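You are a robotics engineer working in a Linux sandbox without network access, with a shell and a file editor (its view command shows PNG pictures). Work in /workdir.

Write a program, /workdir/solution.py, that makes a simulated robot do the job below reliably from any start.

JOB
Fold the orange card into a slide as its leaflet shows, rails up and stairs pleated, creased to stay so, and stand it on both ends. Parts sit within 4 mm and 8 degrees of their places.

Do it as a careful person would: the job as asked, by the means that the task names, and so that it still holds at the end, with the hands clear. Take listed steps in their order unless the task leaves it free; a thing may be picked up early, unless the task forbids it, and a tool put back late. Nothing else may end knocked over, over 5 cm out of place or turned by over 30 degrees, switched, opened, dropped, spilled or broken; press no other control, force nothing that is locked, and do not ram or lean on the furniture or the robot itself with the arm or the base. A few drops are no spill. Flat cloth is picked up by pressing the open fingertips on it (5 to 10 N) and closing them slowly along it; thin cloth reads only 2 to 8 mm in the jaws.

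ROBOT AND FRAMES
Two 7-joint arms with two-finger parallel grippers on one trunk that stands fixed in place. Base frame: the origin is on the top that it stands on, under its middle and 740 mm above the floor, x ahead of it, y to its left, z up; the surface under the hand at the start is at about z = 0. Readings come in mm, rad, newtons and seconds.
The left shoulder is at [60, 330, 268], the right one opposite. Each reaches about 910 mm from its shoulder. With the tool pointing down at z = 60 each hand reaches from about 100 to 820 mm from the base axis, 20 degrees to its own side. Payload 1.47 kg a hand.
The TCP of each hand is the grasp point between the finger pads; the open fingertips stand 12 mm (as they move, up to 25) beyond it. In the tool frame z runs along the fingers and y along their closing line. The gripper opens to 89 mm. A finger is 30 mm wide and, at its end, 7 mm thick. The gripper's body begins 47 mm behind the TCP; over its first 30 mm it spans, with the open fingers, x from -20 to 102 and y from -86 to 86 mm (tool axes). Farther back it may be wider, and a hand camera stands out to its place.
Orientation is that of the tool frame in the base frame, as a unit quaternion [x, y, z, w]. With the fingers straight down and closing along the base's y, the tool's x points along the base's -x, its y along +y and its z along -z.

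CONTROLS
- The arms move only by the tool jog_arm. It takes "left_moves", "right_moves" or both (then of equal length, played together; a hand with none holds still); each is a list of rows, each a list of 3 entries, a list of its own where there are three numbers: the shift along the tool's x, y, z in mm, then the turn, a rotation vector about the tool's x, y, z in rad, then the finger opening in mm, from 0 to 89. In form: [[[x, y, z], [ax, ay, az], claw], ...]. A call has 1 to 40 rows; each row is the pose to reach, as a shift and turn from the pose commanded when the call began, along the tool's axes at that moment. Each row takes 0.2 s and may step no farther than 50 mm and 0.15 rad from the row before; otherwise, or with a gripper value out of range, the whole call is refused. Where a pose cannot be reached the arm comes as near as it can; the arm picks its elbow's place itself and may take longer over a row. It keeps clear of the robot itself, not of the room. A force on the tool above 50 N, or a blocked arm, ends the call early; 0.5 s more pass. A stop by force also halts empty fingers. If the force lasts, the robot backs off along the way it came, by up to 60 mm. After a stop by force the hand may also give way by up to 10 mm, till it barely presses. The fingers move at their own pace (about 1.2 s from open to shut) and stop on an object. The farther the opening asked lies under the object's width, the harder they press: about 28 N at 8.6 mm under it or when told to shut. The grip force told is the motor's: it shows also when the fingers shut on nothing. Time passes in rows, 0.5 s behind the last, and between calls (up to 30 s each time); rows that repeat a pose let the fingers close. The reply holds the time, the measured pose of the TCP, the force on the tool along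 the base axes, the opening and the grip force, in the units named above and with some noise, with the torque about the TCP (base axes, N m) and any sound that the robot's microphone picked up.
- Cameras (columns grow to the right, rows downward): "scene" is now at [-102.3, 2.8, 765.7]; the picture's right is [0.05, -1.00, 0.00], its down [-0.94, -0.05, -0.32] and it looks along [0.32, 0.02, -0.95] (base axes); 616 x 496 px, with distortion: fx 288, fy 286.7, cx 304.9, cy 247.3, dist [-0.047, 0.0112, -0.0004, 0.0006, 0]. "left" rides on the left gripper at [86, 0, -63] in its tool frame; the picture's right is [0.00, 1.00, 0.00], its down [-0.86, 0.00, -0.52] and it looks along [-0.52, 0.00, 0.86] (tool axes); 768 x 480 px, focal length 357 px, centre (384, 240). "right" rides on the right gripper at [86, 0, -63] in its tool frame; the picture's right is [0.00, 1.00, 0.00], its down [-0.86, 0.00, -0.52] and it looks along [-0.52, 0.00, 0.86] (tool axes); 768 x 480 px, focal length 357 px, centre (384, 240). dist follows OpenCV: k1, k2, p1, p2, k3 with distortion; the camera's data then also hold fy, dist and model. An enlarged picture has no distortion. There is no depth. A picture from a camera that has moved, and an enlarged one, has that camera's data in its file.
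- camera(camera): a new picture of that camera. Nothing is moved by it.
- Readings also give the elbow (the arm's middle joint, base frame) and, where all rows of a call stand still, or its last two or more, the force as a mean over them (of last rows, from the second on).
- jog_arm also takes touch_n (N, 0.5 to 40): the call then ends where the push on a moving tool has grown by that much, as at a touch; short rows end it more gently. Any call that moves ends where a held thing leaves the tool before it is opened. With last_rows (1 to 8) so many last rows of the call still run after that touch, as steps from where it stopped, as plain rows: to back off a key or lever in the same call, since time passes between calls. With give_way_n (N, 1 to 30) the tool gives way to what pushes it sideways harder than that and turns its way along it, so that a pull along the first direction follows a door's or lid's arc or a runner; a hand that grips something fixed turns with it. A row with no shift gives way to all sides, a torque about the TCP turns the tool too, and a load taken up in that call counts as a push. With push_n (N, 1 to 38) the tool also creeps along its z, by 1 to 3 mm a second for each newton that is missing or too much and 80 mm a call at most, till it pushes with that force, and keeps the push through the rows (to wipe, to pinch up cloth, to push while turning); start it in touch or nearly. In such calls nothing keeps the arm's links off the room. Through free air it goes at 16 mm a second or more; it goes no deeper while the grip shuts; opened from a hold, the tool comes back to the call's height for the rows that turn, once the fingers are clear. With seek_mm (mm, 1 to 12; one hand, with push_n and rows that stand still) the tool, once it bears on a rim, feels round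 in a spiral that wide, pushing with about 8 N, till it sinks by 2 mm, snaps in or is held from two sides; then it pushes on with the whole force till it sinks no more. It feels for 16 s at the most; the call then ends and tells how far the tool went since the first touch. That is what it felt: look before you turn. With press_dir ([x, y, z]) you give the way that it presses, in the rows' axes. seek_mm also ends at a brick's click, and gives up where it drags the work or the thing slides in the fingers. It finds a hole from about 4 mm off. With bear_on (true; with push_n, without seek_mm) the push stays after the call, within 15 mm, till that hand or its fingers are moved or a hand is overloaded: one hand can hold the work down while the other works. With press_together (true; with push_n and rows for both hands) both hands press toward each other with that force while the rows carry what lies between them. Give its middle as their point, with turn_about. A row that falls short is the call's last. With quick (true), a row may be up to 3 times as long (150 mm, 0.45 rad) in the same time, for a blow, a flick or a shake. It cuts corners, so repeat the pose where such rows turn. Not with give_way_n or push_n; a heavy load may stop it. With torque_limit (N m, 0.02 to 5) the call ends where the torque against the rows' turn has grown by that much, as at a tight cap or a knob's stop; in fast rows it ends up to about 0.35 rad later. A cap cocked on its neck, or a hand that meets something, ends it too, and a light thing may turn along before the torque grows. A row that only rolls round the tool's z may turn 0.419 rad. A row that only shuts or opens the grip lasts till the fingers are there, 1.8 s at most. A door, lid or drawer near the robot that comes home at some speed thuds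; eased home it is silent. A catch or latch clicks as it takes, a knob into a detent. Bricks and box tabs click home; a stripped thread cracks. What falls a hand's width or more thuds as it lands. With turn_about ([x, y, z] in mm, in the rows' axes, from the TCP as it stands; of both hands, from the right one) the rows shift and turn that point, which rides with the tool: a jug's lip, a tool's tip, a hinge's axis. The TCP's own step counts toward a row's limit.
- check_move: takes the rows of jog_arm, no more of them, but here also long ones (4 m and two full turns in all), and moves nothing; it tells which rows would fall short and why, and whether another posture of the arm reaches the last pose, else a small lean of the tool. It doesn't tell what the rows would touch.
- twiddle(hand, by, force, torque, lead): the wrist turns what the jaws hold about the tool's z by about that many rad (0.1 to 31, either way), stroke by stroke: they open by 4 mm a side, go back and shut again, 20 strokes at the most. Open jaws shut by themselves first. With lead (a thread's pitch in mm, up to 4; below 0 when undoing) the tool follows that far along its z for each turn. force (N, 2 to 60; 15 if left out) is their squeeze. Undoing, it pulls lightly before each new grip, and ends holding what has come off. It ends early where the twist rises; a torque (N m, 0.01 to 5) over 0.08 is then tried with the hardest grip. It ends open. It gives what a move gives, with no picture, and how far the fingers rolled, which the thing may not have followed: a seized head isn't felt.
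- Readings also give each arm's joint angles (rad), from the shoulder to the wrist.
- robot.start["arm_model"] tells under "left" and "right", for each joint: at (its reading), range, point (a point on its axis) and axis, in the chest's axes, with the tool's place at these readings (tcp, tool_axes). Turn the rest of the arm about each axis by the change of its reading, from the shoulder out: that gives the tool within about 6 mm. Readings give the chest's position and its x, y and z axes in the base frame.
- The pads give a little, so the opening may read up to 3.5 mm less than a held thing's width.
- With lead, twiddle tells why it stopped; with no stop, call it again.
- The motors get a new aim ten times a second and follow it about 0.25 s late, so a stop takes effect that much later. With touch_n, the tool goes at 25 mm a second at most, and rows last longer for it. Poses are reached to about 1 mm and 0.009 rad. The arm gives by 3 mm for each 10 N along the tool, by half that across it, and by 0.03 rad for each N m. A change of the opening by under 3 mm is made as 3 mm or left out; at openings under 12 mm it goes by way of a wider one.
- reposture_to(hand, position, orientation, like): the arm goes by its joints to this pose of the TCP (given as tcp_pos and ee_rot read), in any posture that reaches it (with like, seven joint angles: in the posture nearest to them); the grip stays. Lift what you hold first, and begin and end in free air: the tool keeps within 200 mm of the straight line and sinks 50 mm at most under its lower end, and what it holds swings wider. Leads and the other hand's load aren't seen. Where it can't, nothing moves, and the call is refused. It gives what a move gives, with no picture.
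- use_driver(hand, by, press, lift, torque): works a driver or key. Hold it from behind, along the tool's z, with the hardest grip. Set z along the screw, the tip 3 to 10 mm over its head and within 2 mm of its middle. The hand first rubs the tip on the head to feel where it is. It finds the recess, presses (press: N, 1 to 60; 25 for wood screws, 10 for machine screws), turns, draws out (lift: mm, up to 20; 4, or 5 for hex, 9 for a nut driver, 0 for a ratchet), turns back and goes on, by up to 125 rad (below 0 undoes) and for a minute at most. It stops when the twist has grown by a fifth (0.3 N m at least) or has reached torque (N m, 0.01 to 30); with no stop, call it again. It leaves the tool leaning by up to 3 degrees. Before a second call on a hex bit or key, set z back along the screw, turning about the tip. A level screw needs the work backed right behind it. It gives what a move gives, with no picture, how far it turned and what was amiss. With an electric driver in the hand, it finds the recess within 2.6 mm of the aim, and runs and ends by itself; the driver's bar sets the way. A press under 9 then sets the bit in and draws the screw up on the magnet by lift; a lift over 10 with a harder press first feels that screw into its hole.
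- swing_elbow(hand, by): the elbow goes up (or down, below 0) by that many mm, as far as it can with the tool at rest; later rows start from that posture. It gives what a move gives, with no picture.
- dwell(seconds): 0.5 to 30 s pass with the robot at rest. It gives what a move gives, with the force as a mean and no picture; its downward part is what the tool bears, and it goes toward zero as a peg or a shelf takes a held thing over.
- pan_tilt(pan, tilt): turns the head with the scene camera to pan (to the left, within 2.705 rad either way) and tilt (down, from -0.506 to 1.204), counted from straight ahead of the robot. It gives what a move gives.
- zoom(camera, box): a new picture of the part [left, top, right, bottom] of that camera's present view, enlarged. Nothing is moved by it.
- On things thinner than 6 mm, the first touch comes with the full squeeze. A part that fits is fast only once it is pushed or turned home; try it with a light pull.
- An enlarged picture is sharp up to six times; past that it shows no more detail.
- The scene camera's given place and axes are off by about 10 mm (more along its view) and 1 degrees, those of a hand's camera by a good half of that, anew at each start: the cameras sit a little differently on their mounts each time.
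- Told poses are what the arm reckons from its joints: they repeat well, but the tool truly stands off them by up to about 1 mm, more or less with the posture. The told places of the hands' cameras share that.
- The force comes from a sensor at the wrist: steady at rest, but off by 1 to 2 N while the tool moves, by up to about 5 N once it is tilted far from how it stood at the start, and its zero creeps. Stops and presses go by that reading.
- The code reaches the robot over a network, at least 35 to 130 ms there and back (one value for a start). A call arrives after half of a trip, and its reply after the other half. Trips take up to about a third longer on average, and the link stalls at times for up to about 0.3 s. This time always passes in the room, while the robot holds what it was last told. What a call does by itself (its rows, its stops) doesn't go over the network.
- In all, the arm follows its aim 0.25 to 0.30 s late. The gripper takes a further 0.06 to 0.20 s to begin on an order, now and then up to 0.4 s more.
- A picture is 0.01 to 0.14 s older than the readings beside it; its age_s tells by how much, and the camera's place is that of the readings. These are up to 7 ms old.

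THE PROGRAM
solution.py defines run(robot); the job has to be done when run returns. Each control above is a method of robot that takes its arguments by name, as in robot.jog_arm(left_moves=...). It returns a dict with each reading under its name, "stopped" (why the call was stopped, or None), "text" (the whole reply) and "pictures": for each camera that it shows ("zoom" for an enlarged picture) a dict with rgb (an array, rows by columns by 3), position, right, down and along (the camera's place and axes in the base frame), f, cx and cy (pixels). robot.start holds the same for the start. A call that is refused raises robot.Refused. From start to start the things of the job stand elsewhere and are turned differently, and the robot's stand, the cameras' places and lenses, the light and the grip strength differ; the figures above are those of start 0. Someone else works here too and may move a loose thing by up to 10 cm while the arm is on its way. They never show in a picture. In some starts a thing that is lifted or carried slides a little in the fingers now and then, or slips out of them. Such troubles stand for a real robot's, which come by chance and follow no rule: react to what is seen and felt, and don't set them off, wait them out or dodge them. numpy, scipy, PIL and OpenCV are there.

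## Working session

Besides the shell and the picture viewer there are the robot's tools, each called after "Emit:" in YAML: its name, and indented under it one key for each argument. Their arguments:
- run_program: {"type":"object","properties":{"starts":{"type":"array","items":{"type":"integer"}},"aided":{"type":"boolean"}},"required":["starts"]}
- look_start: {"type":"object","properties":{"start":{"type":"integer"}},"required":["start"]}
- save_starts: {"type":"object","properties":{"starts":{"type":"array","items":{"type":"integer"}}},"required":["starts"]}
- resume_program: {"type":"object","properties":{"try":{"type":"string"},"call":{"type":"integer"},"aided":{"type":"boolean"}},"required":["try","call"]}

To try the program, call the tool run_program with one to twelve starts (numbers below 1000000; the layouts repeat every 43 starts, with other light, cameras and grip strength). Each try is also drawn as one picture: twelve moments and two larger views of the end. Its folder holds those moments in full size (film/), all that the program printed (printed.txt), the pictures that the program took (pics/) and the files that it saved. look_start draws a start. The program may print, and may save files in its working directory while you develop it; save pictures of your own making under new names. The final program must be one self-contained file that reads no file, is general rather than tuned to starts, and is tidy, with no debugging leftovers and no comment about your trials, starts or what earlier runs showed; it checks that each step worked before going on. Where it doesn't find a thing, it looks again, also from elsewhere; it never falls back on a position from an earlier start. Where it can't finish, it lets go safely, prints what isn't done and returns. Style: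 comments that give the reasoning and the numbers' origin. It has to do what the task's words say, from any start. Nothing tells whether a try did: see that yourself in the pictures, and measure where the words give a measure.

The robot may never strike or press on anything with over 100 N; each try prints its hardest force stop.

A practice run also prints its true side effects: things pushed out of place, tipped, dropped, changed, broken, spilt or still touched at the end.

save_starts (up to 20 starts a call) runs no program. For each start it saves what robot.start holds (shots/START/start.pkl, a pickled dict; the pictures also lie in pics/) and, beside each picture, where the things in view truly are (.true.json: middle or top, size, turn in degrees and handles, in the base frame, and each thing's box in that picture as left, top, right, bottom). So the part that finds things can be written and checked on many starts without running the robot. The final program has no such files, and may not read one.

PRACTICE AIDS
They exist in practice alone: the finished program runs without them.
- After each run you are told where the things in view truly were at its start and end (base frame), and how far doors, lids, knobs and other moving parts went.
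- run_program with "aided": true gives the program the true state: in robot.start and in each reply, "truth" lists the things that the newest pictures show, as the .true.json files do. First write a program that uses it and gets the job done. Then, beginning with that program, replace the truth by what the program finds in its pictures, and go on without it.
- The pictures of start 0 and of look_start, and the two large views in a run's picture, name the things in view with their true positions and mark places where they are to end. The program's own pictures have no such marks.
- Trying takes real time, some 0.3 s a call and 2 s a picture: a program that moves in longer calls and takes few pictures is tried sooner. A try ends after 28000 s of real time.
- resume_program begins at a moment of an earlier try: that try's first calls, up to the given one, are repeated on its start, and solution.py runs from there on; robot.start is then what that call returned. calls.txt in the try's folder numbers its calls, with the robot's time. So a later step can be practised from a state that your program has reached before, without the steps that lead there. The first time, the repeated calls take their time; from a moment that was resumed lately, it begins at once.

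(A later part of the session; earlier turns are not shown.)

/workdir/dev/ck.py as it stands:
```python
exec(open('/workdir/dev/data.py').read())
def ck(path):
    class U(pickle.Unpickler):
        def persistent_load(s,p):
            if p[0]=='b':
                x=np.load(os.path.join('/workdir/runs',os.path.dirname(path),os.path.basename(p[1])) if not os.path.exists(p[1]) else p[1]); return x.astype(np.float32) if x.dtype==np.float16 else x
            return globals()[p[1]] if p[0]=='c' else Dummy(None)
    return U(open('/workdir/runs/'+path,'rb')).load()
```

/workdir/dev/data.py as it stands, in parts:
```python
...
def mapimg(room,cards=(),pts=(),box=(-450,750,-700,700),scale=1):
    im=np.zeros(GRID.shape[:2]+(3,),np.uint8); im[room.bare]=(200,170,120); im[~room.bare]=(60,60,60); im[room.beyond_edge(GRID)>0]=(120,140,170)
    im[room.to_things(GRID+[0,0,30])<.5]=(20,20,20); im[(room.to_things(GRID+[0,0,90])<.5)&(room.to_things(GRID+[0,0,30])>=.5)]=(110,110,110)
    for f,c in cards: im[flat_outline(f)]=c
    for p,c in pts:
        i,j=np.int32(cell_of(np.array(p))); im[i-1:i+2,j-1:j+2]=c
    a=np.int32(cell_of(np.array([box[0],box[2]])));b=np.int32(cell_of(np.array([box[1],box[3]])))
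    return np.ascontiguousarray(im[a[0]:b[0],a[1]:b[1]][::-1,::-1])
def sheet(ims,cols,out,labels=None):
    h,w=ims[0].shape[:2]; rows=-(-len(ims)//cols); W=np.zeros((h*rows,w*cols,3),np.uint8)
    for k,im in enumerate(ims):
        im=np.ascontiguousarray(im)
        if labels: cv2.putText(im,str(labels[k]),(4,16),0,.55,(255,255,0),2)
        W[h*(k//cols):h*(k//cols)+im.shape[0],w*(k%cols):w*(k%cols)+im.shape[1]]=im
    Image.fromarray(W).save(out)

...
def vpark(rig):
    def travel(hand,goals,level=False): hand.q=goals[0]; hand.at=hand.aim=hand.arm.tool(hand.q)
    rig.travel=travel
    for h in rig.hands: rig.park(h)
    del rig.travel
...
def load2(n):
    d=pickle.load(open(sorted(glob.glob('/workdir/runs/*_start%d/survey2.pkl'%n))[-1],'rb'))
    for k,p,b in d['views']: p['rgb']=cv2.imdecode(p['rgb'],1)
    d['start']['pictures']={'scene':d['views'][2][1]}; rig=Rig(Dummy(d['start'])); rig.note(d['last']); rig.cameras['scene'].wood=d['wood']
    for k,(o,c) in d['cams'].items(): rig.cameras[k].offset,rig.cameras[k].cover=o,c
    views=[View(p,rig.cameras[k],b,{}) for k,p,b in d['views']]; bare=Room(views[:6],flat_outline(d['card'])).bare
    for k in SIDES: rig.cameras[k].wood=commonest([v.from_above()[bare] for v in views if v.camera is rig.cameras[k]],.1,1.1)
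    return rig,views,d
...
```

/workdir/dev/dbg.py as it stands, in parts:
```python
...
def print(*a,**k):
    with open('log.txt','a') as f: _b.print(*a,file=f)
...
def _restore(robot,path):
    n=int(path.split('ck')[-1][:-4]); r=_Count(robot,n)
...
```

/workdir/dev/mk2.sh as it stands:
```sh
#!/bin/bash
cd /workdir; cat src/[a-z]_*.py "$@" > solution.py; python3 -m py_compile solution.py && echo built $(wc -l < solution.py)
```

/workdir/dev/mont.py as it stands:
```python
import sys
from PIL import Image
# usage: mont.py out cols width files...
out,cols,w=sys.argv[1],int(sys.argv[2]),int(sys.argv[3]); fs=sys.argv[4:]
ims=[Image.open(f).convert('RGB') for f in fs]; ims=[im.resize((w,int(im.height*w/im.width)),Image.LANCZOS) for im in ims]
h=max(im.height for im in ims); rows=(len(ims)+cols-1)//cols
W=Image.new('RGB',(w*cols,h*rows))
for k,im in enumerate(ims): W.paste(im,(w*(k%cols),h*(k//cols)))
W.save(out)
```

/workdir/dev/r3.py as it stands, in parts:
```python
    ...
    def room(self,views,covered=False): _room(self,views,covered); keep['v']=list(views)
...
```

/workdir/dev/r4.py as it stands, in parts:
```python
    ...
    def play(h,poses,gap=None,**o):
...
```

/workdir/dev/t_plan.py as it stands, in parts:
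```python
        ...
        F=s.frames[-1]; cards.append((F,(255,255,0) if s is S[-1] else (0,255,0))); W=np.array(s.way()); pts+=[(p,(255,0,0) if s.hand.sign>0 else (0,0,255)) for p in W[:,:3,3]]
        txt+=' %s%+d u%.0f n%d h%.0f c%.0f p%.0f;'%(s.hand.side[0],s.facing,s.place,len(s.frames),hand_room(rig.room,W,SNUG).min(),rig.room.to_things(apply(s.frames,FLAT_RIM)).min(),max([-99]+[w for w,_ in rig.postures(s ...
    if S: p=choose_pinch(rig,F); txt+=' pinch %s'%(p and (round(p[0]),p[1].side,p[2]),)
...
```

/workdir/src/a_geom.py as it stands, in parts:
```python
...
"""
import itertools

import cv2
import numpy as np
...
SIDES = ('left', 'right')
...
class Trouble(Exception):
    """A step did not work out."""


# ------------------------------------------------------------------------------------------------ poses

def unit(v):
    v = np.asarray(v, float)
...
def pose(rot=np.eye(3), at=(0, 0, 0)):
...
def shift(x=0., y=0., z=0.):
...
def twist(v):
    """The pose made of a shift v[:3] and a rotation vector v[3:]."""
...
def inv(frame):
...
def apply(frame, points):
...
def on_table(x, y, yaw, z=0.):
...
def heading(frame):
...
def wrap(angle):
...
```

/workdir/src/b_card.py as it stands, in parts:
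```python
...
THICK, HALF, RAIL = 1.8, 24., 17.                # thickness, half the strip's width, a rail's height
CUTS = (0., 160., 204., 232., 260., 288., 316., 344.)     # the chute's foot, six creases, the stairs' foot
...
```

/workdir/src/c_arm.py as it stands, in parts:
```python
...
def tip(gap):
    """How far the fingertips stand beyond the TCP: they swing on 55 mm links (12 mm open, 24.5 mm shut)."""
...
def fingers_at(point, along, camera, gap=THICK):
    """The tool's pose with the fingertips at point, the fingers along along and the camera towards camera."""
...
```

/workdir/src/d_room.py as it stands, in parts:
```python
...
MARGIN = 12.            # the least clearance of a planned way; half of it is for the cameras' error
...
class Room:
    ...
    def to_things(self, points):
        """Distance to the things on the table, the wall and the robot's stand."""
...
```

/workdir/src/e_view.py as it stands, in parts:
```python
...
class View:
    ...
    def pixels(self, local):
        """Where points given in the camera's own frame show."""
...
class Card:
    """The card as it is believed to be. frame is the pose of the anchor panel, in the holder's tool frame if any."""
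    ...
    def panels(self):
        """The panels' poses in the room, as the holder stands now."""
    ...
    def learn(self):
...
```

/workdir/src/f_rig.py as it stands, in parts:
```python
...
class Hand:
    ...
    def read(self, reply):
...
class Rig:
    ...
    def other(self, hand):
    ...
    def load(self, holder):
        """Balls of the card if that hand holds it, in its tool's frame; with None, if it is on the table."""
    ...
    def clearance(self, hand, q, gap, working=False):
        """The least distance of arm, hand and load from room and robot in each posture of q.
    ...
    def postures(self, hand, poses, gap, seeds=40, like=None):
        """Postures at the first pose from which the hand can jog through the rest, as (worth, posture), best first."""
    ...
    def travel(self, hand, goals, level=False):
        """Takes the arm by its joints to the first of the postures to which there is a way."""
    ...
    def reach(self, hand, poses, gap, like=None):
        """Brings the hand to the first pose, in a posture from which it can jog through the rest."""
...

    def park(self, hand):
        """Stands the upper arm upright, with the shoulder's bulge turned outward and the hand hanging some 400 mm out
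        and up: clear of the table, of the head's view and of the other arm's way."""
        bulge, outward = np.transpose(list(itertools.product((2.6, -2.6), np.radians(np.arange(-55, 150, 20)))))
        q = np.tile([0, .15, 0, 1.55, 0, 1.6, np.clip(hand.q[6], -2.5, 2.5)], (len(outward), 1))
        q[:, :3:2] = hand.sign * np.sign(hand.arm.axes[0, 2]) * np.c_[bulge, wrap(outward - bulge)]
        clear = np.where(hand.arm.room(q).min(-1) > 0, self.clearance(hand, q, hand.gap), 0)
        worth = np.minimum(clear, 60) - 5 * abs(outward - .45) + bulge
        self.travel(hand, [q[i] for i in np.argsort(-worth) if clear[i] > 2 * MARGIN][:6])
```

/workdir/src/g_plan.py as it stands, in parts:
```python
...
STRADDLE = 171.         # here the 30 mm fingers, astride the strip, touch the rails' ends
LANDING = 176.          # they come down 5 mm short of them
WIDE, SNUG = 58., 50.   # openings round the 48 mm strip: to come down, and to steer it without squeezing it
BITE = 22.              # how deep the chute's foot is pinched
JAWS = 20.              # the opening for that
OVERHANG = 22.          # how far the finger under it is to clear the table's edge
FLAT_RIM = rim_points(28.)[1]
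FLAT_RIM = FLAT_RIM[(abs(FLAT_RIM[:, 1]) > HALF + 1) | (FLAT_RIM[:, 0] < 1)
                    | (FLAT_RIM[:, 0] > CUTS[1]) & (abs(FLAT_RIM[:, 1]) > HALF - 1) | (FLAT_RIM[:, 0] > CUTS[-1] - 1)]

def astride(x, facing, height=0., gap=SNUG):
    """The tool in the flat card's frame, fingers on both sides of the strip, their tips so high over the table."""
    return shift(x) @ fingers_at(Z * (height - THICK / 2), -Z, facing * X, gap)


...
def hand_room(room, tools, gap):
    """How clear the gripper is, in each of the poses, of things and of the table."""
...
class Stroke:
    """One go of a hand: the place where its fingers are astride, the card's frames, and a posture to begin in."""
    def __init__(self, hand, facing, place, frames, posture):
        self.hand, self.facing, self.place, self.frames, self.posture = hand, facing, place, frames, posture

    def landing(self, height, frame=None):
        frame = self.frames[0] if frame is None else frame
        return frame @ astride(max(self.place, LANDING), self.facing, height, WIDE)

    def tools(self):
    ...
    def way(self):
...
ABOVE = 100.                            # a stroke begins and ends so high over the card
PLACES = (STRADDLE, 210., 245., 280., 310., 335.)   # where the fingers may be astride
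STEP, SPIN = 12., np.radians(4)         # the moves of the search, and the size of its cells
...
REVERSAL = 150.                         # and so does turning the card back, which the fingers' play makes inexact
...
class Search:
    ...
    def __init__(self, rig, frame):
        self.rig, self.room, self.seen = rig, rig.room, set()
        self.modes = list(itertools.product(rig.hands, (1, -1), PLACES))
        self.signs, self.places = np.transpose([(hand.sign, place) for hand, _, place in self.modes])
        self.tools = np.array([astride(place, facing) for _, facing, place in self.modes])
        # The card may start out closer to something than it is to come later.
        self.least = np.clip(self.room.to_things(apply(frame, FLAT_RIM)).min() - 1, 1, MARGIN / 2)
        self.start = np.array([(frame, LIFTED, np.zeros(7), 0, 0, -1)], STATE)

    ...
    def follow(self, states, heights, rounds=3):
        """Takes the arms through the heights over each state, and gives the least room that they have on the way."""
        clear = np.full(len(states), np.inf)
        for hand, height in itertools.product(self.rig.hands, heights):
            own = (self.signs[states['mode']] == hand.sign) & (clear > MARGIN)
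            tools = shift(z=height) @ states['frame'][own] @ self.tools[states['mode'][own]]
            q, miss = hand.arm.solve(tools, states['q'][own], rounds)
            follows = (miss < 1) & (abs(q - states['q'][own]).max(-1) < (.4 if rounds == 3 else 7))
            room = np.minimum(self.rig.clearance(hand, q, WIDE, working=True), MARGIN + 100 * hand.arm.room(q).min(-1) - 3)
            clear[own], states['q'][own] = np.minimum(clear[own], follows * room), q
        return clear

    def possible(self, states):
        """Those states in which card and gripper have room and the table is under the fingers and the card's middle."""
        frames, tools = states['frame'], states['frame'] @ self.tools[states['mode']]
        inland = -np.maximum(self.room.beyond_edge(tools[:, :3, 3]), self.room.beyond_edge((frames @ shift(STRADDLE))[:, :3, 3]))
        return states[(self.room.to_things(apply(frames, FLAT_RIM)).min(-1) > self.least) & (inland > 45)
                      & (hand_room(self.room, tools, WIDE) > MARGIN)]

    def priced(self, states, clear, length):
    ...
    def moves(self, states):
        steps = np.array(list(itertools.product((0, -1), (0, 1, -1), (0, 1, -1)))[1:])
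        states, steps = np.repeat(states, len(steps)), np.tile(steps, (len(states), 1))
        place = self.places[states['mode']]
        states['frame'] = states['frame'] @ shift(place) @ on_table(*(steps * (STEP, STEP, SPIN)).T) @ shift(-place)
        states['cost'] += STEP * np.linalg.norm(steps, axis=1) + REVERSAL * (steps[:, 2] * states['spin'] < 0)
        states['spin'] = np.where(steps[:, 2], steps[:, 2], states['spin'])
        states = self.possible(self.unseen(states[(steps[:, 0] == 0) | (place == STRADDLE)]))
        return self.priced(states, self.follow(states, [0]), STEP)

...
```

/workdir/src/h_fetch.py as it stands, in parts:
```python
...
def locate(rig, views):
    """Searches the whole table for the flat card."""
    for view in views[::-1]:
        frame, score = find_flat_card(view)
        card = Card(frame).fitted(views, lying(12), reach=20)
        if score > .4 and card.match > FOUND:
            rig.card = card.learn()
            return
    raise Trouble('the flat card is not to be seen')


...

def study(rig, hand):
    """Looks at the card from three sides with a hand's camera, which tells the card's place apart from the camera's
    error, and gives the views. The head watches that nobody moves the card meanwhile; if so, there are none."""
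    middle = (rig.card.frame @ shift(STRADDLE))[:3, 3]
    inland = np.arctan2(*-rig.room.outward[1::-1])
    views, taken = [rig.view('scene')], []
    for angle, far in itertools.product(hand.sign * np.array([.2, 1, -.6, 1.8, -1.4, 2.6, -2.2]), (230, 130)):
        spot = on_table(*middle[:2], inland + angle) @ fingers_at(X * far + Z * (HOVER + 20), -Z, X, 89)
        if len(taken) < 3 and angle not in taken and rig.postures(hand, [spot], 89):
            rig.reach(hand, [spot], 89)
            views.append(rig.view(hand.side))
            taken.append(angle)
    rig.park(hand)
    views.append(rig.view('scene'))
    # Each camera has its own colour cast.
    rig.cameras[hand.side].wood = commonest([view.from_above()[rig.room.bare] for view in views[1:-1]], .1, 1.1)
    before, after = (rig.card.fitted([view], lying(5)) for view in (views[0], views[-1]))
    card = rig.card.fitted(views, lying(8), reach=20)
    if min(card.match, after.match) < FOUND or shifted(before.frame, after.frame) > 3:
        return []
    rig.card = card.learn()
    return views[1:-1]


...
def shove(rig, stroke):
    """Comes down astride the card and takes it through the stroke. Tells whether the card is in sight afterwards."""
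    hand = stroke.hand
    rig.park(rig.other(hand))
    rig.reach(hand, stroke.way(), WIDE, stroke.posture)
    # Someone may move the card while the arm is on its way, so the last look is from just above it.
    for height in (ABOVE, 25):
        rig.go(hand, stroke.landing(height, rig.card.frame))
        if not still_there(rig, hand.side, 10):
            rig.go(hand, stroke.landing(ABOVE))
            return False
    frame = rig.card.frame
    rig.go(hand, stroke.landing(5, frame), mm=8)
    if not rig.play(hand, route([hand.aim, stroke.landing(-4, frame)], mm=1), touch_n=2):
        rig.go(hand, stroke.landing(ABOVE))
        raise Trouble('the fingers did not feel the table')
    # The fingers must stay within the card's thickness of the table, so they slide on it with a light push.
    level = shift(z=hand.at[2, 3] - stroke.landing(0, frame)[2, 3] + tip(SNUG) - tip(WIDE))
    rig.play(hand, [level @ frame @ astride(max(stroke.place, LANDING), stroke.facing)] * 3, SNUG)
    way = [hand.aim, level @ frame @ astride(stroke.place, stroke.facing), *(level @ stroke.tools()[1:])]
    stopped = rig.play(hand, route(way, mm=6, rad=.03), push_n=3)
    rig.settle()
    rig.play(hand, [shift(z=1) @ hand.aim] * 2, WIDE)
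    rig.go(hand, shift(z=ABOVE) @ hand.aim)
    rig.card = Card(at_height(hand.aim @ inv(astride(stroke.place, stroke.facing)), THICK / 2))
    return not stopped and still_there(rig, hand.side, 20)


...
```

View /tmp/o.png

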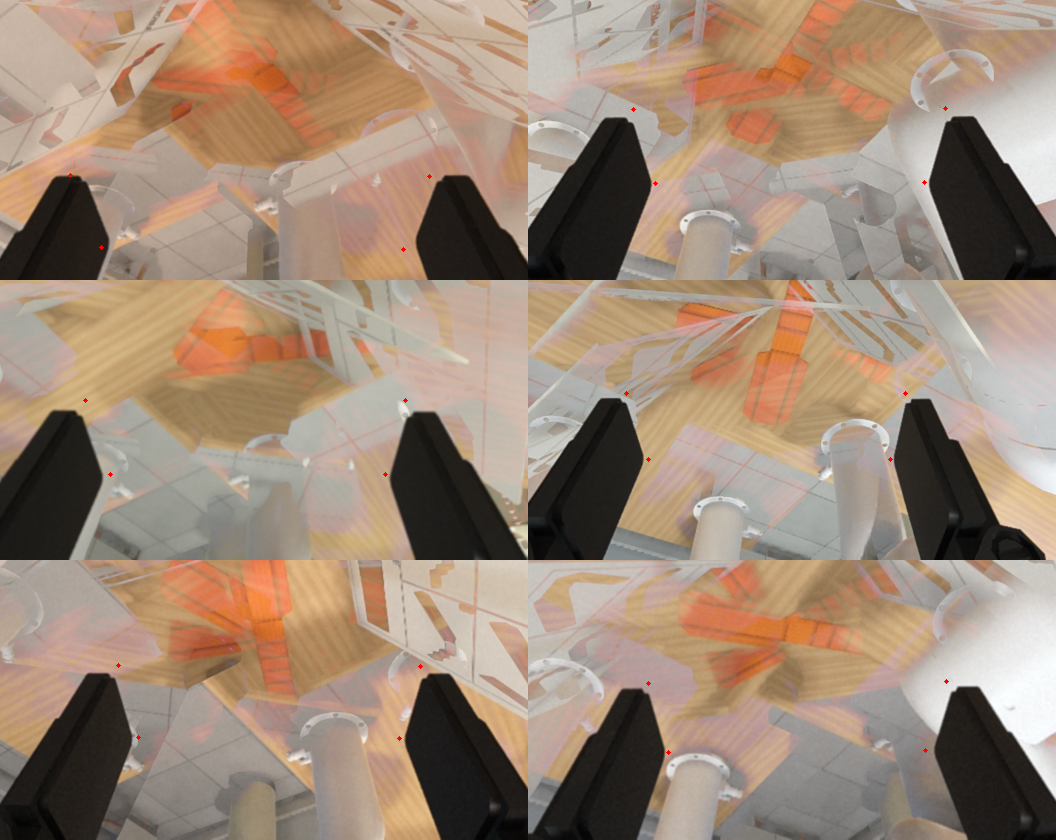

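```bash
cd /workdir; cat > /tmp/a.py <<'E'
exec(open('/workdir/dev/ck.py').read())
from scipy.optimize import least_squares
D=[]
for n in (24,2,31,11,12,16):
    rig,views,d=load2(n)
    for k in SIDES:
        V=[v for v in views if v.camera is rig.cameras[k]]; v=V[0]
        b=np.max([v.rgb for v in V],(0,3)); dark=b<.4*np.median(b)
        lab,_=ndimage.label(dark); seen=[]
        for half in np.array_split(lab[-5],2):
            rows,cols=np.nonzero(lab==np.bincount(half[half>0]).argmax()); seen.append((cols[rows<rows.min()+4].mean(),rows.min()))
        told=pose(np.c_[[0,1,0],unit([-.86,0,-.52]),unit([-.52,0,.86])],[86,0,-63])
        st=d['start']; h=rig.hands[k=='right']
        D.append((n,k,v,told,np.array(seen))); print(n,k,np.median(b).round(),b[dark].mean().round(),np.array(seen).ravel())
def res(p):
    P=np.array([[p[0],s*p[1],tip(88.8)] for s in (-1,1)])
    return np.array([(v.pixels(apply(inv(told@twist(v.camera.offset)),P))-seen).ravel() for n,k,v,told,seen in D])
r=least_squares(lambda p:res(p).ravel(),[16,48]); print(r.x,tip(88.8)); print(res(r.x))
E
OMP_NUM_THREADS=1 python3 /tmp/a.py; python3 -c "
import json;print(json.load(open('/workdir/start0/pics/000_left.json')))"
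```

```text
24 left 197.0 32.0 [187.56 376.   576.03 376.  ]
24 right 191.0 29.0 [206.73 318.   555.27 317.  ]
2 left 181.0 31.0 [183.11 331.   544.06 332.  ]
2 right 192.0 30.0 [202.3  318.   512.39 319.  ]
31 left 194.0 30.0 [217.24 314.   558.88 314.  ]
31 right 196.0 33.0 [223.83 329.   559.89 327.  ]
11 left 182.0 29.0 [216.81 328.   562.64 325.  ]
11 right 197.0 30.0 [163.36 333.   549.33 332.  ]
12 left 205.0 34.0 [218.36 331.   575.77 333.  ]
12 right 185.0 30.0 [202.23 323.   545.28 323.  ]
16 left 217.0 34.0 [215.49 323.   534.9  322.  ]
16 right 206.0 33.0 [208.36 317.   554.89 316.  ]
[13.37 50.01] 12.193229859444145
[[-16.69   6.13  -5.39   7.46]
 [  0.45  -1.57   0.34  -1.97]
 [  4.21  -3.47   0.45  -4.64]
 [  0.22   1.97   1.45   0.14]
 [  3.39  -1.49   0.03  -0.92]
 [ -1.08   0.89  -3.93   1.  ]
 [ -2.84  -2.07  -1.36  -2.03]
 [  3.73   0.78   0.82   0.73]
 [  1.84  -1.18  -0.68  -2.59]
 [  3.41  -0.7    2.03  -2.14]
 [  0.12   2.86   2.05   3.34]
 [ -1.02   0.61  -1.04   0.33]]
{'position': [477.5, 95.8, 322.9], 'right': [-0.001, 1.0, -0.0], 'down': [0.8561, 0.0009, 0.5169], 'along': [0.5169, 0.0004, -0.8561], 'f': 357.3, 'cx': 384.0, 'cy': 240.0, 'age_s': 0.024}
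```

```bash
cd /workdir; python3 - <<'E'
import re
p='src/g_plan.py'; s=open(p).read()
s=s.replace('''LANDING = 176.          # they come down 5 mm short of them
WIDE, SNUG = 58., 50.   # openings round the 48 mm strip: to come down, and to steer it without squeezing it
''','''LANDING = 176.          # they come down 5 mm short of them
BALANCE = 149.          # the flat card's centre of area
GYRATION = 85.          # and the mean distance of its area from there
''')
s=s.replace('''def astride(x, facing, height=0., gap=SNUG):
    """The tool in the flat card's frame, fingers on both sides of the strip, their tips so high over the table."""
    return shift(x) @ fingers_at(Z * (height - THICK / 2), -Z, facing * X, gap)
''','''def openings(x):
    """The openings astride the card, 82 mm wide at the rails and 48 mm behind them: to come down, and to steer it
    without squeezing it."""
    return (89., 84.) if x < CUTS[1] else (58., 50.)


def astride(x, facing, height=0., landing=False):
    """The tool in the flat card's frame, fingers on both sides of the card, their tips so high over the table."""
    return shift(x) @ fingers_at(Z * (height - THICK / 2), -Z, facing * X, openings(x)[not landing])
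''')
s=s.replace('''        self.hand, self.facing, self.place, self.frames, self.posture = hand, facing, place, frames, posture

    def landing(self, height, frame=None):
        frame = self.frames[0] if frame is None else frame
        return frame @ astride(max(self.place, LANDING), self.facing, height, WIDE)
''','''        self.hand, self.facing, self.place, self.frames, self.posture = hand, facing, place, frames, posture
        self.first = LANDING if place == STRADDLE else place

    def landing(self, height, frame=None):
        return (self.frames[0] if frame is None else frame) @ astride(self.first, self.facing, height, landing=True)
''')
s=s.replace("PLACES = (STRADDLE, 210., 245., 280., 310., 335.)   # where the fingers may be astride","PLACES = (45., 90., 130., STRADDLE, 210., 245., 280.)       # where the fingers may be astride")
s=s.replace('''        self.signs, self.places = np.transpose([(hand.sign, place) for hand, _, place in self.modes])
''','''        self.signs, self.places, self.gaps = np.transpose([(hand.sign, x, openings(x)[0]) for hand, _, x in self.modes])
''')
s=s.replace('''        for hand, height in itertools.product(self.rig.hands, heights):
            own = (self.signs[states['mode']] == hand.sign) & (clear > MARGIN)
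''','''        for hand, gap, height in itertools.product(self.rig.hands, set(self.gaps), heights):
            own = ((self.signs == hand.sign) & (self.gaps == gap))[states['mode']] & (clear > MARGIN)
''')
s=s.replace("self.rig.clearance(hand, q, WIDE, working=True)","self.rig.clearance(hand, q, gap, working=True)")
s=s.replace('''        return states[(self.room.to_things(apply(frames, FLAT_RIM)).min(-1) > self.least) & (inland > 45)
                      & (hand_room(self.room, tools, WIDE) > MARGIN)]
''','''        good = (self.room.to_things(apply(frames, FLAT_RIM)).min(-1) > self.least) & (inland > 45)
        for gap in set(self.gaps):
            own = good & (self.gaps == gap)[states['mode']]
            good[own] = hand_room(self.room, tools[own], gap) > MARGIN
        return states[good]
''')
s=s.replace('''        states['cost'] += STEP * np.linalg.norm(steps, axis=1) + REVERSAL * (steps[:, 2] * states['spin'] < 0)
''','''        # The card lags in the fingers by the torque that they have to give it against the table's friction.
        ahead, aside, spin = (steps * (STEP, STEP, SPIN)).T
        aside = aside + spin * (BALANCE - place)
        torque = (GYRATION ** 2 * spin + (BALANCE - place) * aside) / np.linalg.norm([ahead, aside, GYRATION * spin], axis=0)
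        states['cost'] += STEP * (np.linalg.norm(steps, axis=1) + (torque / GYRATION) ** 2)
        states['cost'] += REVERSAL * (steps[:, 2] * states['spin'] < 0)
''')
open(p,'w').write(s)
p='src/h_fetch.py'; s=open(p).read()
s=s.replace('''    hand = stroke.hand
    rig.park(rig.other(hand))
    rig.reach(hand, stroke.way(), WIDE, stroke.posture)''','''    hand, (wide, snug) = stroke.hand, openings(stroke.place)
    rig.park(rig.other(hand))
    rig.reach(hand, stroke.way(), wide, stroke.posture)''')
s=s.replace('''+ tip(SNUG) - tip(WIDE))
    rig.play(hand, [level @ frame @ astride(max(stroke.place, LANDING), stroke.facing)] * 3, SNUG)''','''+ .5)
    rig.play(hand, [level @ frame @ astride(stroke.first, stroke.facing)] * 3, snug)''')
s=s.replace("hand.aim] * 2, WIDE)","hand.aim] * 2, wide)")
s=s.replace('''    rig.card = card.learn()
    return views[1:-1]
''','''    rig.card = card.learn()
    sight_fingertips(hand, views[1:-1])
    return views[1:-1]
''')
s=s.replace('''def study(rig, hand):''','''def sight_fingertips(hand, views):
    """Far views leave a hand camera's shift and tilt confused by some mm. The open fingers' tips settle that: they are
    the top of the two patches that are black in all views."""
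    view, camera = views[0], views[0].camera
    brightest = np.max([view.rgb for view in views], (0, 3))
    labels, _ = ndimage.label(brightest < .4 * np.median(brightest))
    seen = []
    for half in np.array_split(labels[-5], 2):
        rows, columns = np.nonzero(labels == np.bincount(half[half > 0], minlength=1).argmax())
        seen += [columns[rows < rows.min() + 4].mean(), rows.min()]
    tips = apply(view.hands[hand], np.array([[13.4, y, tip(hand.opening)] for y in (-50, 50)]))
    offsets = camera.offset + np.vstack([np.zeros(6), 1e-3 * np.eye(6)])
    shown, *nudged = view.pixels(apply(inv(view.told @ twist(offsets)), tips)).reshape(7, 4)
    rates = (nudged - shown).T * 1e3
    if abs(seen - shown).max() < 30:
        gain = camera.cover @ rates.T @ np.linalg.inv(rates @ camera.cover @ rates.T + 2 ** 2 * np.eye(4))
        camera.offset, camera.cover = camera.offset + gain @ (seen - shown), camera.cover - gain @ rates @ camera.cover


def study(rig, hand):''')
open(p,'w').write(s)
p='dev/t_plan.py'; s=open(p).read()
s=s.replace("W,SNUG)","W,openings(s.place)[1])").replace("s.way(),SNUG,","s.way(),openings(s.place)[1],")
open(p,'w').write(s)
E
grep -n "WIDE\|SNUG" src/*.py; (OMP_NUM_THREADS=1 python3 dev/t_plan.py /tmp/p1.png 0 1 2 3 4 6 7 8 9 10 11 12 13 14 15 > /tmp/p1.txt 2>&1 &) ; OMP_NUM_THREADS=1 python3 dev/t_plan.py /tmp/p2.png 16 17 18 19 20 21 22 23 24 25 26 27 28 29 30 31 > /tmp/p2.txt 2>&1; sleep 20; cat /tmp/p1.txt /tmp/p2.txt
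```

```text
0  r-1 u171 n27 h25 c22 p17; pinch (50, 'left', 1) t 0 3
1  r-1 u45 n12 h26 c23 p34; r-1 u171 n22 h24 c22 p27; pinch (45, 'left', -1) t 0 9
2  l-1 u171 n17 h22 c24 p24; r+1 u171 n15 h22 c18 p24; pinch (51, 'left', -1) t 0 11
3  l-1 u171 n30 h23 c18 p25; pinch (50, 'right', -1) t 0 8
4  l+1 u245 n5 h29 c10 p35; l+1 u171 n30 h21 c26 p-99; pinch (51, 'left', -1) t 0 11
6  r-1 u90 n21 h23 c11 p28; r-1 u171 n11 h25 c52 p33; pinch (48, 'left', -1) t 0 16
7  l+1 u245 n10 h23 c18 p29; r+1 u171 n23 h15 c16 p15; pinch (40, 'left', 1) t 0 11
8  l+1 u245 n7 h23 c12 p27; l+1 u171 n30 h12 c19 p7; pinch (42, 'left', -1) t 0 9
9  l-1 u245 n16 h29 c49 p35; pinch (46, 'right', -1) t 0 2
10  l+1 u171 n21 h34 c15 p38; pinch (48, 'right', 1) t 0 1
11  r+1 u171 n24 h14 c20 p18; pinch (41, 'left', -1) t 0 6
12  r-1 u171 n30 h14 c18 p5; pinch (35, 'left', 1) t 0 17
13  r-1 u45 n7 h17 c9 p26; r+1 u171 n27 h18 c22 p12; pinch (48, 'left', -1) t 0 11
14  l-1 u171 n28 h21 c37 p18; pinch (50, 'right', -1) t 0 4
15  r-1 u90 n4 h43 c9 p48; r+1 u171 n13 h25 c20 p29; pinch (48, 'left', -1) t 0 2
16  r-1 u45 n3 h23 c11 p35; l+1 u280 n37 h18 c15 p27; r-1 u171 n24 h15 c18 p24; pinch (51, 'left', -1) t 0 30
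17  r-1 u171 n25 h25 c34 p18; pinch (49, 'left', 1) t 0 6
18  r-1 u171 n15 h29 c10 p37; pinch (48, 'left', -1) t 0 1
19  l-1 u90 n10 h20 c32 p25; l-1 u171 n7 h36 c24 p45; pinch (39, 'right', -1) t 0 3
20  l-1 u171 n24 h21 c37 p18; pinch (51, 'left', 1) t 0 3
21  l+1 u171 n15 h15 c8 p13; r+1 u171 n10 h21 c26 p20; pinch (51, 'left', 1) t 0 20
22  l+1 u171 n27 h30 c22 p35; pinch (49, 'right', -1) t 0 5
23  l+1 u171 n21 h27 c23 p31; pinch (50, 'right', -1) t 0 2
24  l+1 u210 n13 h29 c15 p40; l+1 u171 n48 h22 c6 p32; pinch (50, 'left', -1) t 0 49
25  r+1 u280 n9 h37 c18 p43; pinch (46, 'right', -1) t 0 0
26  l+1 u210 n13 h27 c13 p34; pinch (48, 'left', 1) t 0 4
27  r-1 u171 n27 h15 c16 p7; pinch (51, 'left', 1) t 0 6
28  r+1 u171 n17 h36 c23 p35; l-1 u171 n10 h29 c32 p33; pinch (49, 'right', -1) t 0 8
29  l+1 u280 n14 h24 c17 p30; r-1 u171 n16 h24 c27 p31; pinch (48, 'left', -1) t 0 5
30  r+1 u45 n4 h13 c9 p15; l+1 u280 n4 h32 c46 p37; l-1 u171 n21 h24 c37 p-13; l+1 u171 n6 h18 c23 p-8; l-1 u171 n12 h15 c22 p3; pinch (41, 'left', 1) t 0 58
31  l+1 u245 n4 h21 c23 p29; r-1 u171 n24 h14 c20 p13; pinch (51, 'left', -1) t 0 7
```

```bash
cd /workdir; grep "^>\|stroke" runs/056_start9/log.txt | head -14; cat dev/r4.py; for n in 4 30; do echo == $n; grep -v "^ fit\|^     folds" runs/056_start$n/log.txt | cut -c1-150 | tail -22; done
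```

```text
> survey [] t0 call 0
> relocate [] t11 call 8
> study ['left'] t34 call 24
> study ['right'] t100 call 66
   stroke left -1 280 n 14 from [  76.4 -191.2] 73 to [ 320.  -174.3] 125 over 26
> shove [] t142 call 97
> relocate [] t177 call 117
   stroke right -1 171 n 5 from [ 253.2 -205. ] 108 to [ 316.  -229.7] 124 over 22
> shove [] t194 call 129
> take ['right', -1] t220 call 148
> __init__ [<<run_path>.Rig object at 0x7f6bf4856120>] t246 call 164
> start_rail [-1] t287 call 189
> crease_rail [-1] t326 call 202
> start_rail [1] t362 call 216
@_guard
def run(robot):
    rig,stroke=_restore(robot,'056_start9/'+CK); hand=stroke.hand
    old=rig.play
    def play(h,poses,gap=None,**o):
        if 'push_n' not in o: return old(h,poses,gap,**o)
        print('start z',h.at[2,3],h.aim[2,3],h.opening,len(poses))
        for i in range(0,len(poses),EVERY):
            s=old(h,poses[i:i+EVERY],gap,**(o if PUSH else {})); r=rig.robot.camera(camera=h.side)
            t={th['name'].replace('orange card slide ',''):th for th in (r['truth']['things'] if isinstance(r['truth'],dict) else r['truth'])}
            P=[apply(inv(h.at),np.array([t[n]['centre']],float))[0] for n in _NAMES[:6] if n in t]
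            d=P[-1]-P[0] if len(P)>1 else np.ones(3)
            print(i,'z %.1f'%h.at[2,3],'gap',h.opening,'F',h.force,'yaw %.1f'%np.degrees(np.arctan(d[1]/d[0])),'last',P[-1] if P else '',s)
        return ''
    rig.play=play; shove(rig,stroke)
CK='ck97.pkl'; EVERY=5; PUSH=True
== 4
   stroke left -1 335 n 11 from [142.4 322. ] 11 to [193.1 664.9] -29 over 25
> shove [] t108 call 72
   refused reposture_to it found no way there; nothing moved
   refused reposture_to it found no way there; nothing moved
> relocate [] t152 call 98
  plan cpu 0
   stroke left 1 171 n 3 from [151.2 567. ] -17 to [140.4 608.5] -25 over 23
> shove [] t172 call 113
> take ['left', -1] t194 call 131
> __init__ [<<run_path>.Rig object at 0x7f1211d56120>] t214 call 144
Traceback (most recent call last):
  File "solution.py", line 1646, in run
    chute=Chute(rig); print([h.q for h in rig.hands],chute.stage[:3,3])
  File "solution.py", line 1240, in __init__
    rig.reach(hand, way, gap)
  File "solution.py", line 804, in reach
    self.travel(hand, [q for _, q in options[:6]])
  File "solution.py", line 788, in travel
    raise Trouble(f'the {hand.side} arm finds no clear way')
<run_path>.Trouble: the left arm finds no clear way

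== 30
> survey [] t0 call 0
> relocate [] t9 call 8
> study ['left'] t48 call 31
Traceback (most recent call last):
  File "solution.py", line 1645, in run
    fetch(rig)
  File "solution.py", line 1144, in fetch
    survey(rig)
  File "solution.py", line 1087, in survey
    if close := study(rig, hand):
  File "solution.py", line 1060, in study
    rig.reach(hand, [spot], 89)
  File "solution.py", line 804, in reach
    self.travel(hand, [q for _, q in options[:6]])
  File "solution.py", line 788, in travel
    raise Trouble(f'the {hand.side} arm finds no clear way')
<run_path>.Trouble: the left arm finds no clear way
```

```bash
cd /workdir; cat > dev/r4.py <<'E'
@_guard
def run(robot):
    rig,stroke=_restore(robot,'056_start9/ck97.pkl'); hand=stroke.hand
    def true_frame():
        r=rig.robot.camera(camera='scene'); r2=rig.robot.camera(camera=hand.side); U=[];P=[]
        for rr in (r,r2):
            for th in (rr['truth']['things'] if isinstance(rr['truth'],dict) else rr['truth']):
                k=th['name'].replace('orange card slide ',''); m={'orange card slide':80,'platform':182,'top riser':218,'upper tread':246,'middle riser':274,'lower tread':302,'bottom riser':330}
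                if k in m: U.append(m[k]);P.append(th['centre'][:2])
        U=np.array(U,float);P=np.array(P); d=np.polyfit(U,P,1)[0]; yaw=np.arctan2(d[1],d[0])
        return on_table(*(P-np.outer(U,[np.cos(yaw),np.sin(yaw)])).mean(0),yaw,.9)
    for place,moves in PLAN:
        F=[rig.card.frame]
        for m in moves: F.append(F[-1]@shift(place)@on_table(*(np.array(m)*(STEP,STEP,SPIN)))@shift(-place))
        opts=[]
        for facing in (1,-1):
            s=Stroke(hand,facing,place,np.array(F),None); p=rig.postures(hand,s.way(),openings(place)[0])
            if p: s.posture=p[0][1]; opts.append((p[0][0],facing,s))
        if not opts: print('no way',place); continue
        s=max(opts)[2]; ok=shove(rig,s); T=true_frame(); e=inv(F[-1]@shift(place))@T@shift(place)
        print('RESULT',place,s.facing,moves[0],len(moves),ok,'err',e[:2,3],'%.1f'%np.degrees(heading(e)))
        rig.card=Card(T)
PLAN=[(130.,[(0,-1,0)]*4),(130.,[(0,0,1)]*6),(90.,[(0,0,-1)]*6),(45.,[(0,0,1)]*6),(171.,[(0,0,-1)]*6),(210.,[(0,0,1)]*6),(245.,[(0,0,-1)]*6),(245.,[(0,-1,0)]*4),(45.,[(0,1,0)]*4)]
E
dev/mk2.sh dev/dbg.py dev/r4.py
```

```text
built 1699
```

Emit:
resume_program:
  try: "056_start9"
  call: 97
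  aided: true

```text
start 9: the program ran to its end; ended at 326 s after 164 calls; force stops 0; side effects: none; picture: runs/058_start9/film.png
truly, at the start (base frame, mm): orange card slide middle [100.0, -115.0, 1.0], turned 73.0 degrees; orange card slide lower tread middle [166.0, 97.0, 1.0], turned to -0.0 degrees (shut 94.0, open 0.0); orange card slide middle riser middle [158.0, 70.0, 1.0], turned to -0.0 degrees (shut -94.0, open 0.0); orange card slide bottom riser middle [175.0, 124.0, 1.0], turned to -0.0 degrees (shut -94.0, open 0.0); orange card slide upper tread middle [150.0, 44.0, 1.0], turned to -0.0 degrees (shut 94.0, open 0.0); orange card slide top riser middle [141.0, 17.0, 1.0], turned to -0.0 degrees (shut -94.0, open 0.0); orange card slide platform middle [131.0, -17.0, 1.0], turned to -0.0 degrees (shut -42.0, open 0.0)
truly, at the end (base frame, mm): orange card slide middle [100.0, -120.0, 1.0], turned 61.0 degrees; orange card slide far rail middle [72.0, -103.0, 1.0], turned to -0.1 degrees (shut 92.0, open 0.0); orange card slide near rail middle [129.0, -135.0, 1.0], turned to 0.0 degrees (shut 92.0, open 0.0); orange card slide platform middle [150.0, -31.0, 1.0], turned to 0.0 degrees (shut -42.0, open 0.0); orange card slide top riser middle [167.0, 1.0, 1.0], turned to -0.0 degrees (shut -94.0, open 0.0); orange card slide upper tread middle [181.0, 25.0, 1.0], turned to 0.0 degrees (shut 94.0, open 0.0); orange card slide middle riser middle [194.0, 50.0, 1.0], turned to 0.0 degrees (shut -94.0, open 0.0); orange card slide lower tread middle [208.0, 74.0, 1.0], turned to 0.0 degrees (shut 94.0, open 0.0); slide leaflet middle [-200.0, -67.0, 133.0], turned 102.0 degrees; orange card slide bottom riser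 middle [222.0, 99.0, 1.0], turned to 0.0 degrees (shut -94.0, open 0.0)
truly, parts that move: orange card slide lower tread turns from 94 (shut) to 0 (open) degrees: -0 at the start, -0 to -0 on the way, 0 at the end; orange card slide middle riser turns from -94 (shut) to 0 (open) degrees: -0 at the start, -0 to -0 on the way, 0 at the end; orange card slide bottom riser turns from -94 (shut) to 0 (open) degrees: -0 at the start, -0 to -0 on the way, 0 at the end; orange card slide upper tread turns from 94 (shut) to 0 (open) degrees: -0 at the start, -0 to -0 on the way, 0 at the end; orange card slide top riser turns from -94 (shut) to 0 (open) degrees: -0 at the start, -0 to -0 on the way, -0 at the end; orange card slide platform turns from -42 (shut) to 0 (open) degrees: -0 at the start, -0 to -0 on the way, 0 at the end; orange card slide near rail turns from 92 (shut) to 0 (open) degrees: 0 at the start, -0.1 to 0 on the way, 0 at the end; orange card slide far rail turns from 92 (shut) to 0 (open) degrees: 0 at the start, -0.1 to 0 on the way, -0.1 at the end
```

```bash
cd /workdir; grep -v "^ fit\|^>" runs/058_start9/log.txt | cut -c1-150 | tail -22
```

```text
RESULT 130.0 -1 (0, -1, 0) 4 True err [0.4 0.9] 0.7
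RESULT 130.0 -1 (0, 0, 1) 6 True err [-1.  -0.4] -4.7
RESULT 90.0 -1 (0, 0, -1) 6 True err [ 0.8 -0.4] 5.2
RESULT 45.0 -1 (0, 0, 1) 6 False err [-0.3  1.4] -8.4
RESULT 171.0 -1 (0, 0, -1) 6 True err [-3.2  0.3] 3.8
RESULT 210.0 -1 (0, 0, 1) 6 True err [0.2 0.6] -4.2
RESULT 245.0 -1 (0, 0, -1) 6 True err [ 0.2 -1.7] 5.2
RESULT 245.0 -1 (0, -1, 0) 4 True err [-3.1  0.9] -4.5
RESULT 45.0 1 (0, 1, 0) 4 True err [ 1.9 -0.5] -4.7
```

```bash
cd /workdir; sed -i 's/PLACES = (45., 90., 130., STRADDLE, 210., 245., 280.)       #/PLACES = (50., 90., 130., STRADDLE, 210., 245.)     #/' src/g_plan.py; (OMP_NUM_THREADS=1 python3 dev/t_plan.py /tmp/p1.png 16 25 29 30 4 > /tmp/p1.txt 2>&1 &); cat > /tmp/a.py <<'E'
exec(open('/workdir/dev/ck.py').read())
ims=[]
for path in ('056_start30/ck31.pkl','056_start4/ck144.pkl'):
    a=ck(path); rig=a[0] if isinstance(a[0],Rig) else a[1]
    print(path,rig.room.outward,rig.room.edge,[h.q for h in rig.hands],[h.at[:3,3] for h in rig.hands],[rig.clearance(h,h.q,h.gap) for h in rig.hands])
    F=rig.card.panels()[0]; print(F[:3,3],np.degrees(heading(F)))
    ims.append(mapimg(rig.room,[(F,(255,120,0))],[(h.at[:3,3],(255,0,0)) for h in rig.hands]+[((0,0,0),(0,255,0))],box=(-750,750,-850,850)))
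sheet(ims,2,'/tmp/o.png')
E
OMP_NUM_THREADS=1 python3 /tmp/a.py; python3 dev/mont.py /tmp/o2.png 2 500 shots/30/pics/000_scene.png shots/4/pics/000_scene.png; python3 dev/mont.py /tmp/o3.png 1 1000 /tmp/o.png /tmp/o2.png
```

```text
056_start30/ck31.pkl [-0.71  0.7   0.  ] 268.7628948471834 [array([-2.47,  0.18,  2.07,  1.55, -0.04,  1.6 ,  2.53]), array([-2.5 ,  0.15, -2.81,  1.55, -0.02,  1.59, -2.34])] [array([464.7, 539.1, 436. ]), array([307.3,  40.6, 461.1])] [np.float64(139.8608856201172), np.float64(140.3960723876953)]
[170.63 250.46   0.92] 52.76675977264459
056_start4/ck144.pkl [-0.71  0.7   0.  ] 276.81523580978256 [array([-2.35,  0.81,  0.34,  2.18,  0.62,  1.58,  1.88]), array([-2.64,  0.15, -2.69,  1.55,  0.01,  1.6 , -2.51])] [array([133. , 603.3,  50.8]), array([307.5,  40.1, 460.6])] [np.float64(41.275485241862114), np.float64(142.12307739257812)]
[135.31 602.35  50.81] -22.440006662202315
```

View /tmp/o3.png

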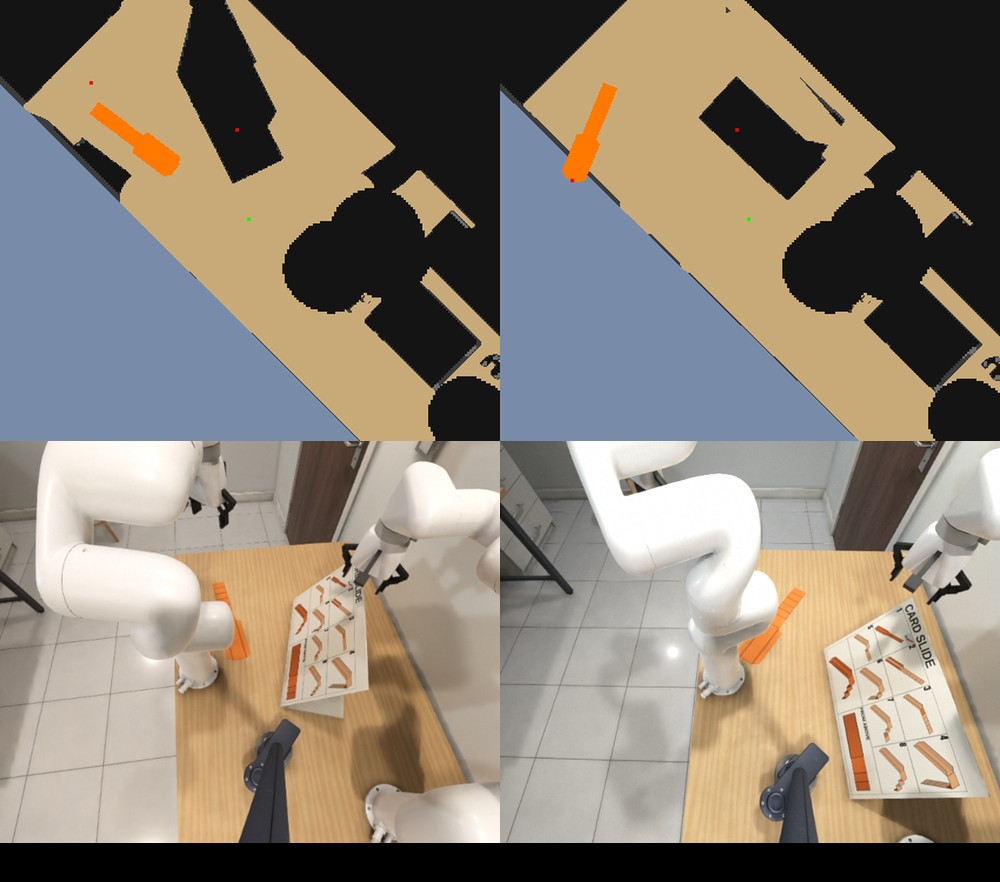

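```bash
cd /workdir; cat /tmp/p1.txt; python3 - <<'E'
p='src/a_geom.py'; s=open(p).read()
s=s.replace('''    """A step did not work out."""
''','''    """A step did not work out."""


class NoWay(Trouble):
    """An arm cannot get where it should; nothing has gone wrong with the card."""
''')
open(p,'w').write(s)
p='src/f_rig.py'; s=open(p).read()
s=s.replace("raise Trouble(f'the {hand.side} arm finds no clear way')","raise NoWay(f'the {hand.side} arm finds no clear way')")
a=s.index("    def park(self, hand):")
s=s[:a]+'''    def park(self, hand):
        """Stands the upper arm upright, with the shoulder's bulge turned outward and the hand hanging some 400 mm out
        and up: clear of the table, of the head's view and of the other arm's way. Next to a wall the forearm is raised."""
        bulge, outward, raised = np.transpose(list(itertools.product((2.6, -2.6), np.radians(np.arange(-55, 150, 20)), (0, 1))))
        q = [0, .15, 0, 1.55, 0, 1.6, np.clip(hand.q[6], -2.5, 2.5)] + np.outer(raised, [0, 0, 0, .85, 0, -.9, 0])
        q[:, :3:2] = hand.sign * np.sign(hand.arm.axes[0, 2]) * np.c_[bulge, wrap(outward - bulge)]
        clear = np.where(hand.arm.room(q).min(-1) > 0, self.clearance(hand, q, hand.gap), 0)
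        worth = np.minimum(clear, 60) - np.where(raised, 4 + abs(outward - .45), 5 * abs(outward - .45)) + bulge
        self.travel(hand, [q[i] for i in np.argsort(-worth) if clear[i] > 2 * MARGIN][:6])


'''
open(p,'w').write(s)
p='src/h_fetch.py'; s=open(p).read()
s=s.replace('''        if len(taken) < 3 and angle not in taken and rig.postures(hand, [spot], 89):
            rig.reach(hand, [spot], 89)
            views.append(rig.view(hand.side))
            taken.append(angle)
''','''        if len(taken) < 3 and angle not in taken:
            with suppress(NoWay):
                rig.reach(hand, [spot], 89)
                views.append(rig.view(hand.side))
                taken.append(angle)
''')
open(p,'w').write(s)
p='src/a_geom.py'; s=open(p).read()
s=s.replace("import itertools\n","import itertools\nfrom contextlib import suppress\n")
open(p,'w').write(s)
E
cat > /tmp/a.py <<'E'
exec(open('/workdir/dev/ck.py').read())
for path in ('056_start30/ck31.pkl','056_start4/ck144.pkl','056_start9/ck97.pkl'):
    a=ck(path); rig=a[0] if isinstance(a[0],Rig) else a[1]; rig.card.holder=None; vpark(rig)
    print(path,[h.q for h in rig.hands],[h.at[:3,3] for h in rig.hands],[rig.clearance(h,h.q,h.gap) for h in rig.hands])
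E
OMP_NUM_THREADS=1 python3 /tmp/a.py; cat dev/t_spot.py | head -5; ls dev
```

```text
16  r-1 u50 n24 h20 c11 p29; r+1 u171 n16 h13 c23 p15; pinch (50, 'left', -1) t 0 10
25  l-1 u50 n11 h29 c18 p36; r-1 u130 n6 h35 c64 p45; pinch (44, 'right', 1) t 0 2
29  r-1 u50 n9 h25 c17 p31; r-1 u171 n18 h30 c29 p38; pinch (49, 'left', -1) t 0 5
30  t 0 0
056_start30/ck31.pkl [array([-2.6 ,  0.15,  2.16,  1.55,  0.  ,  1.6 ,  2.5 ]), array([-2.6 ,  0.15, -2.72,  1.55,  0.  ,  1.6 , -2.34])] [array([464.43, 538.86, 435.96]), array([307.2 ,  40.24, 460.63])] [np.float64(142.86785888671875), np.float64(141.74891662597656)]
056_start4/ck144.pkl [array([-2.6 ,  0.15,  2.16,  1.55,  0.  ,  1.6 ,  1.88]), array([-2.6 ,  0.15, -2.72,  1.55,  0.  ,  1.6 , -2.5 ])] [array([464.43, 538.88, 435.97]), array([307.45,  39.98, 460.69])] [np.float64(165.2349395751953), np.float64(141.5791778564453)]
056_start9/ck97.pkl [array([-2.6 ,  0.15,  2.16,  1.55,  0.  ,  1.6 , -1.1 ]), array([-2.6 ,  0.15,  2.16,  1.55,  0.  ,  1.6 ,  0.58])] [array([464.47, 538.98, 435.82]), array([ 464.19, -539.19,  435.89])] [np.float64(146.15145874023438), np.float64(165.1349334716797)]
exec(open('/workdir/dev/data.py').read())
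ims=[]; L=[int(a) for a in sys.argv[2:]] or LAY
for n in L:
    rig,c=ready(n); txt=''; cards=[]; pts=[]
    for first in rig.hands:
chain.py
ck.py
data.py
dbg.py
e1.py
e10.py
e11.py
e12.py
e13.py
e14.py
e15.py
e16.py
e17.py
e18.py
e2.py
e3.py
e4.py
e5.py
e6.py
e7.py
e8.py
e9.py
f0.py
g_plan_v1.py.txt
g_plan_v2.py.txt
grid.py
kin0.py
lib0.py
log.sh
mk.sh
mk2.sh
model26.py
mont.py
pick26.py
r1.py
r2.py
r3.py
r4.py
s1.py
s2.py
s3.py
statics.py
t_carve.py
t_dbg.py
t_maps.py
t_maps2.py
t_plan.py
t_post.py
t_reach.py
t_side.py
t_spot.py
t_stage.py
t_stage2.py
t_toys.py
tr.py
```

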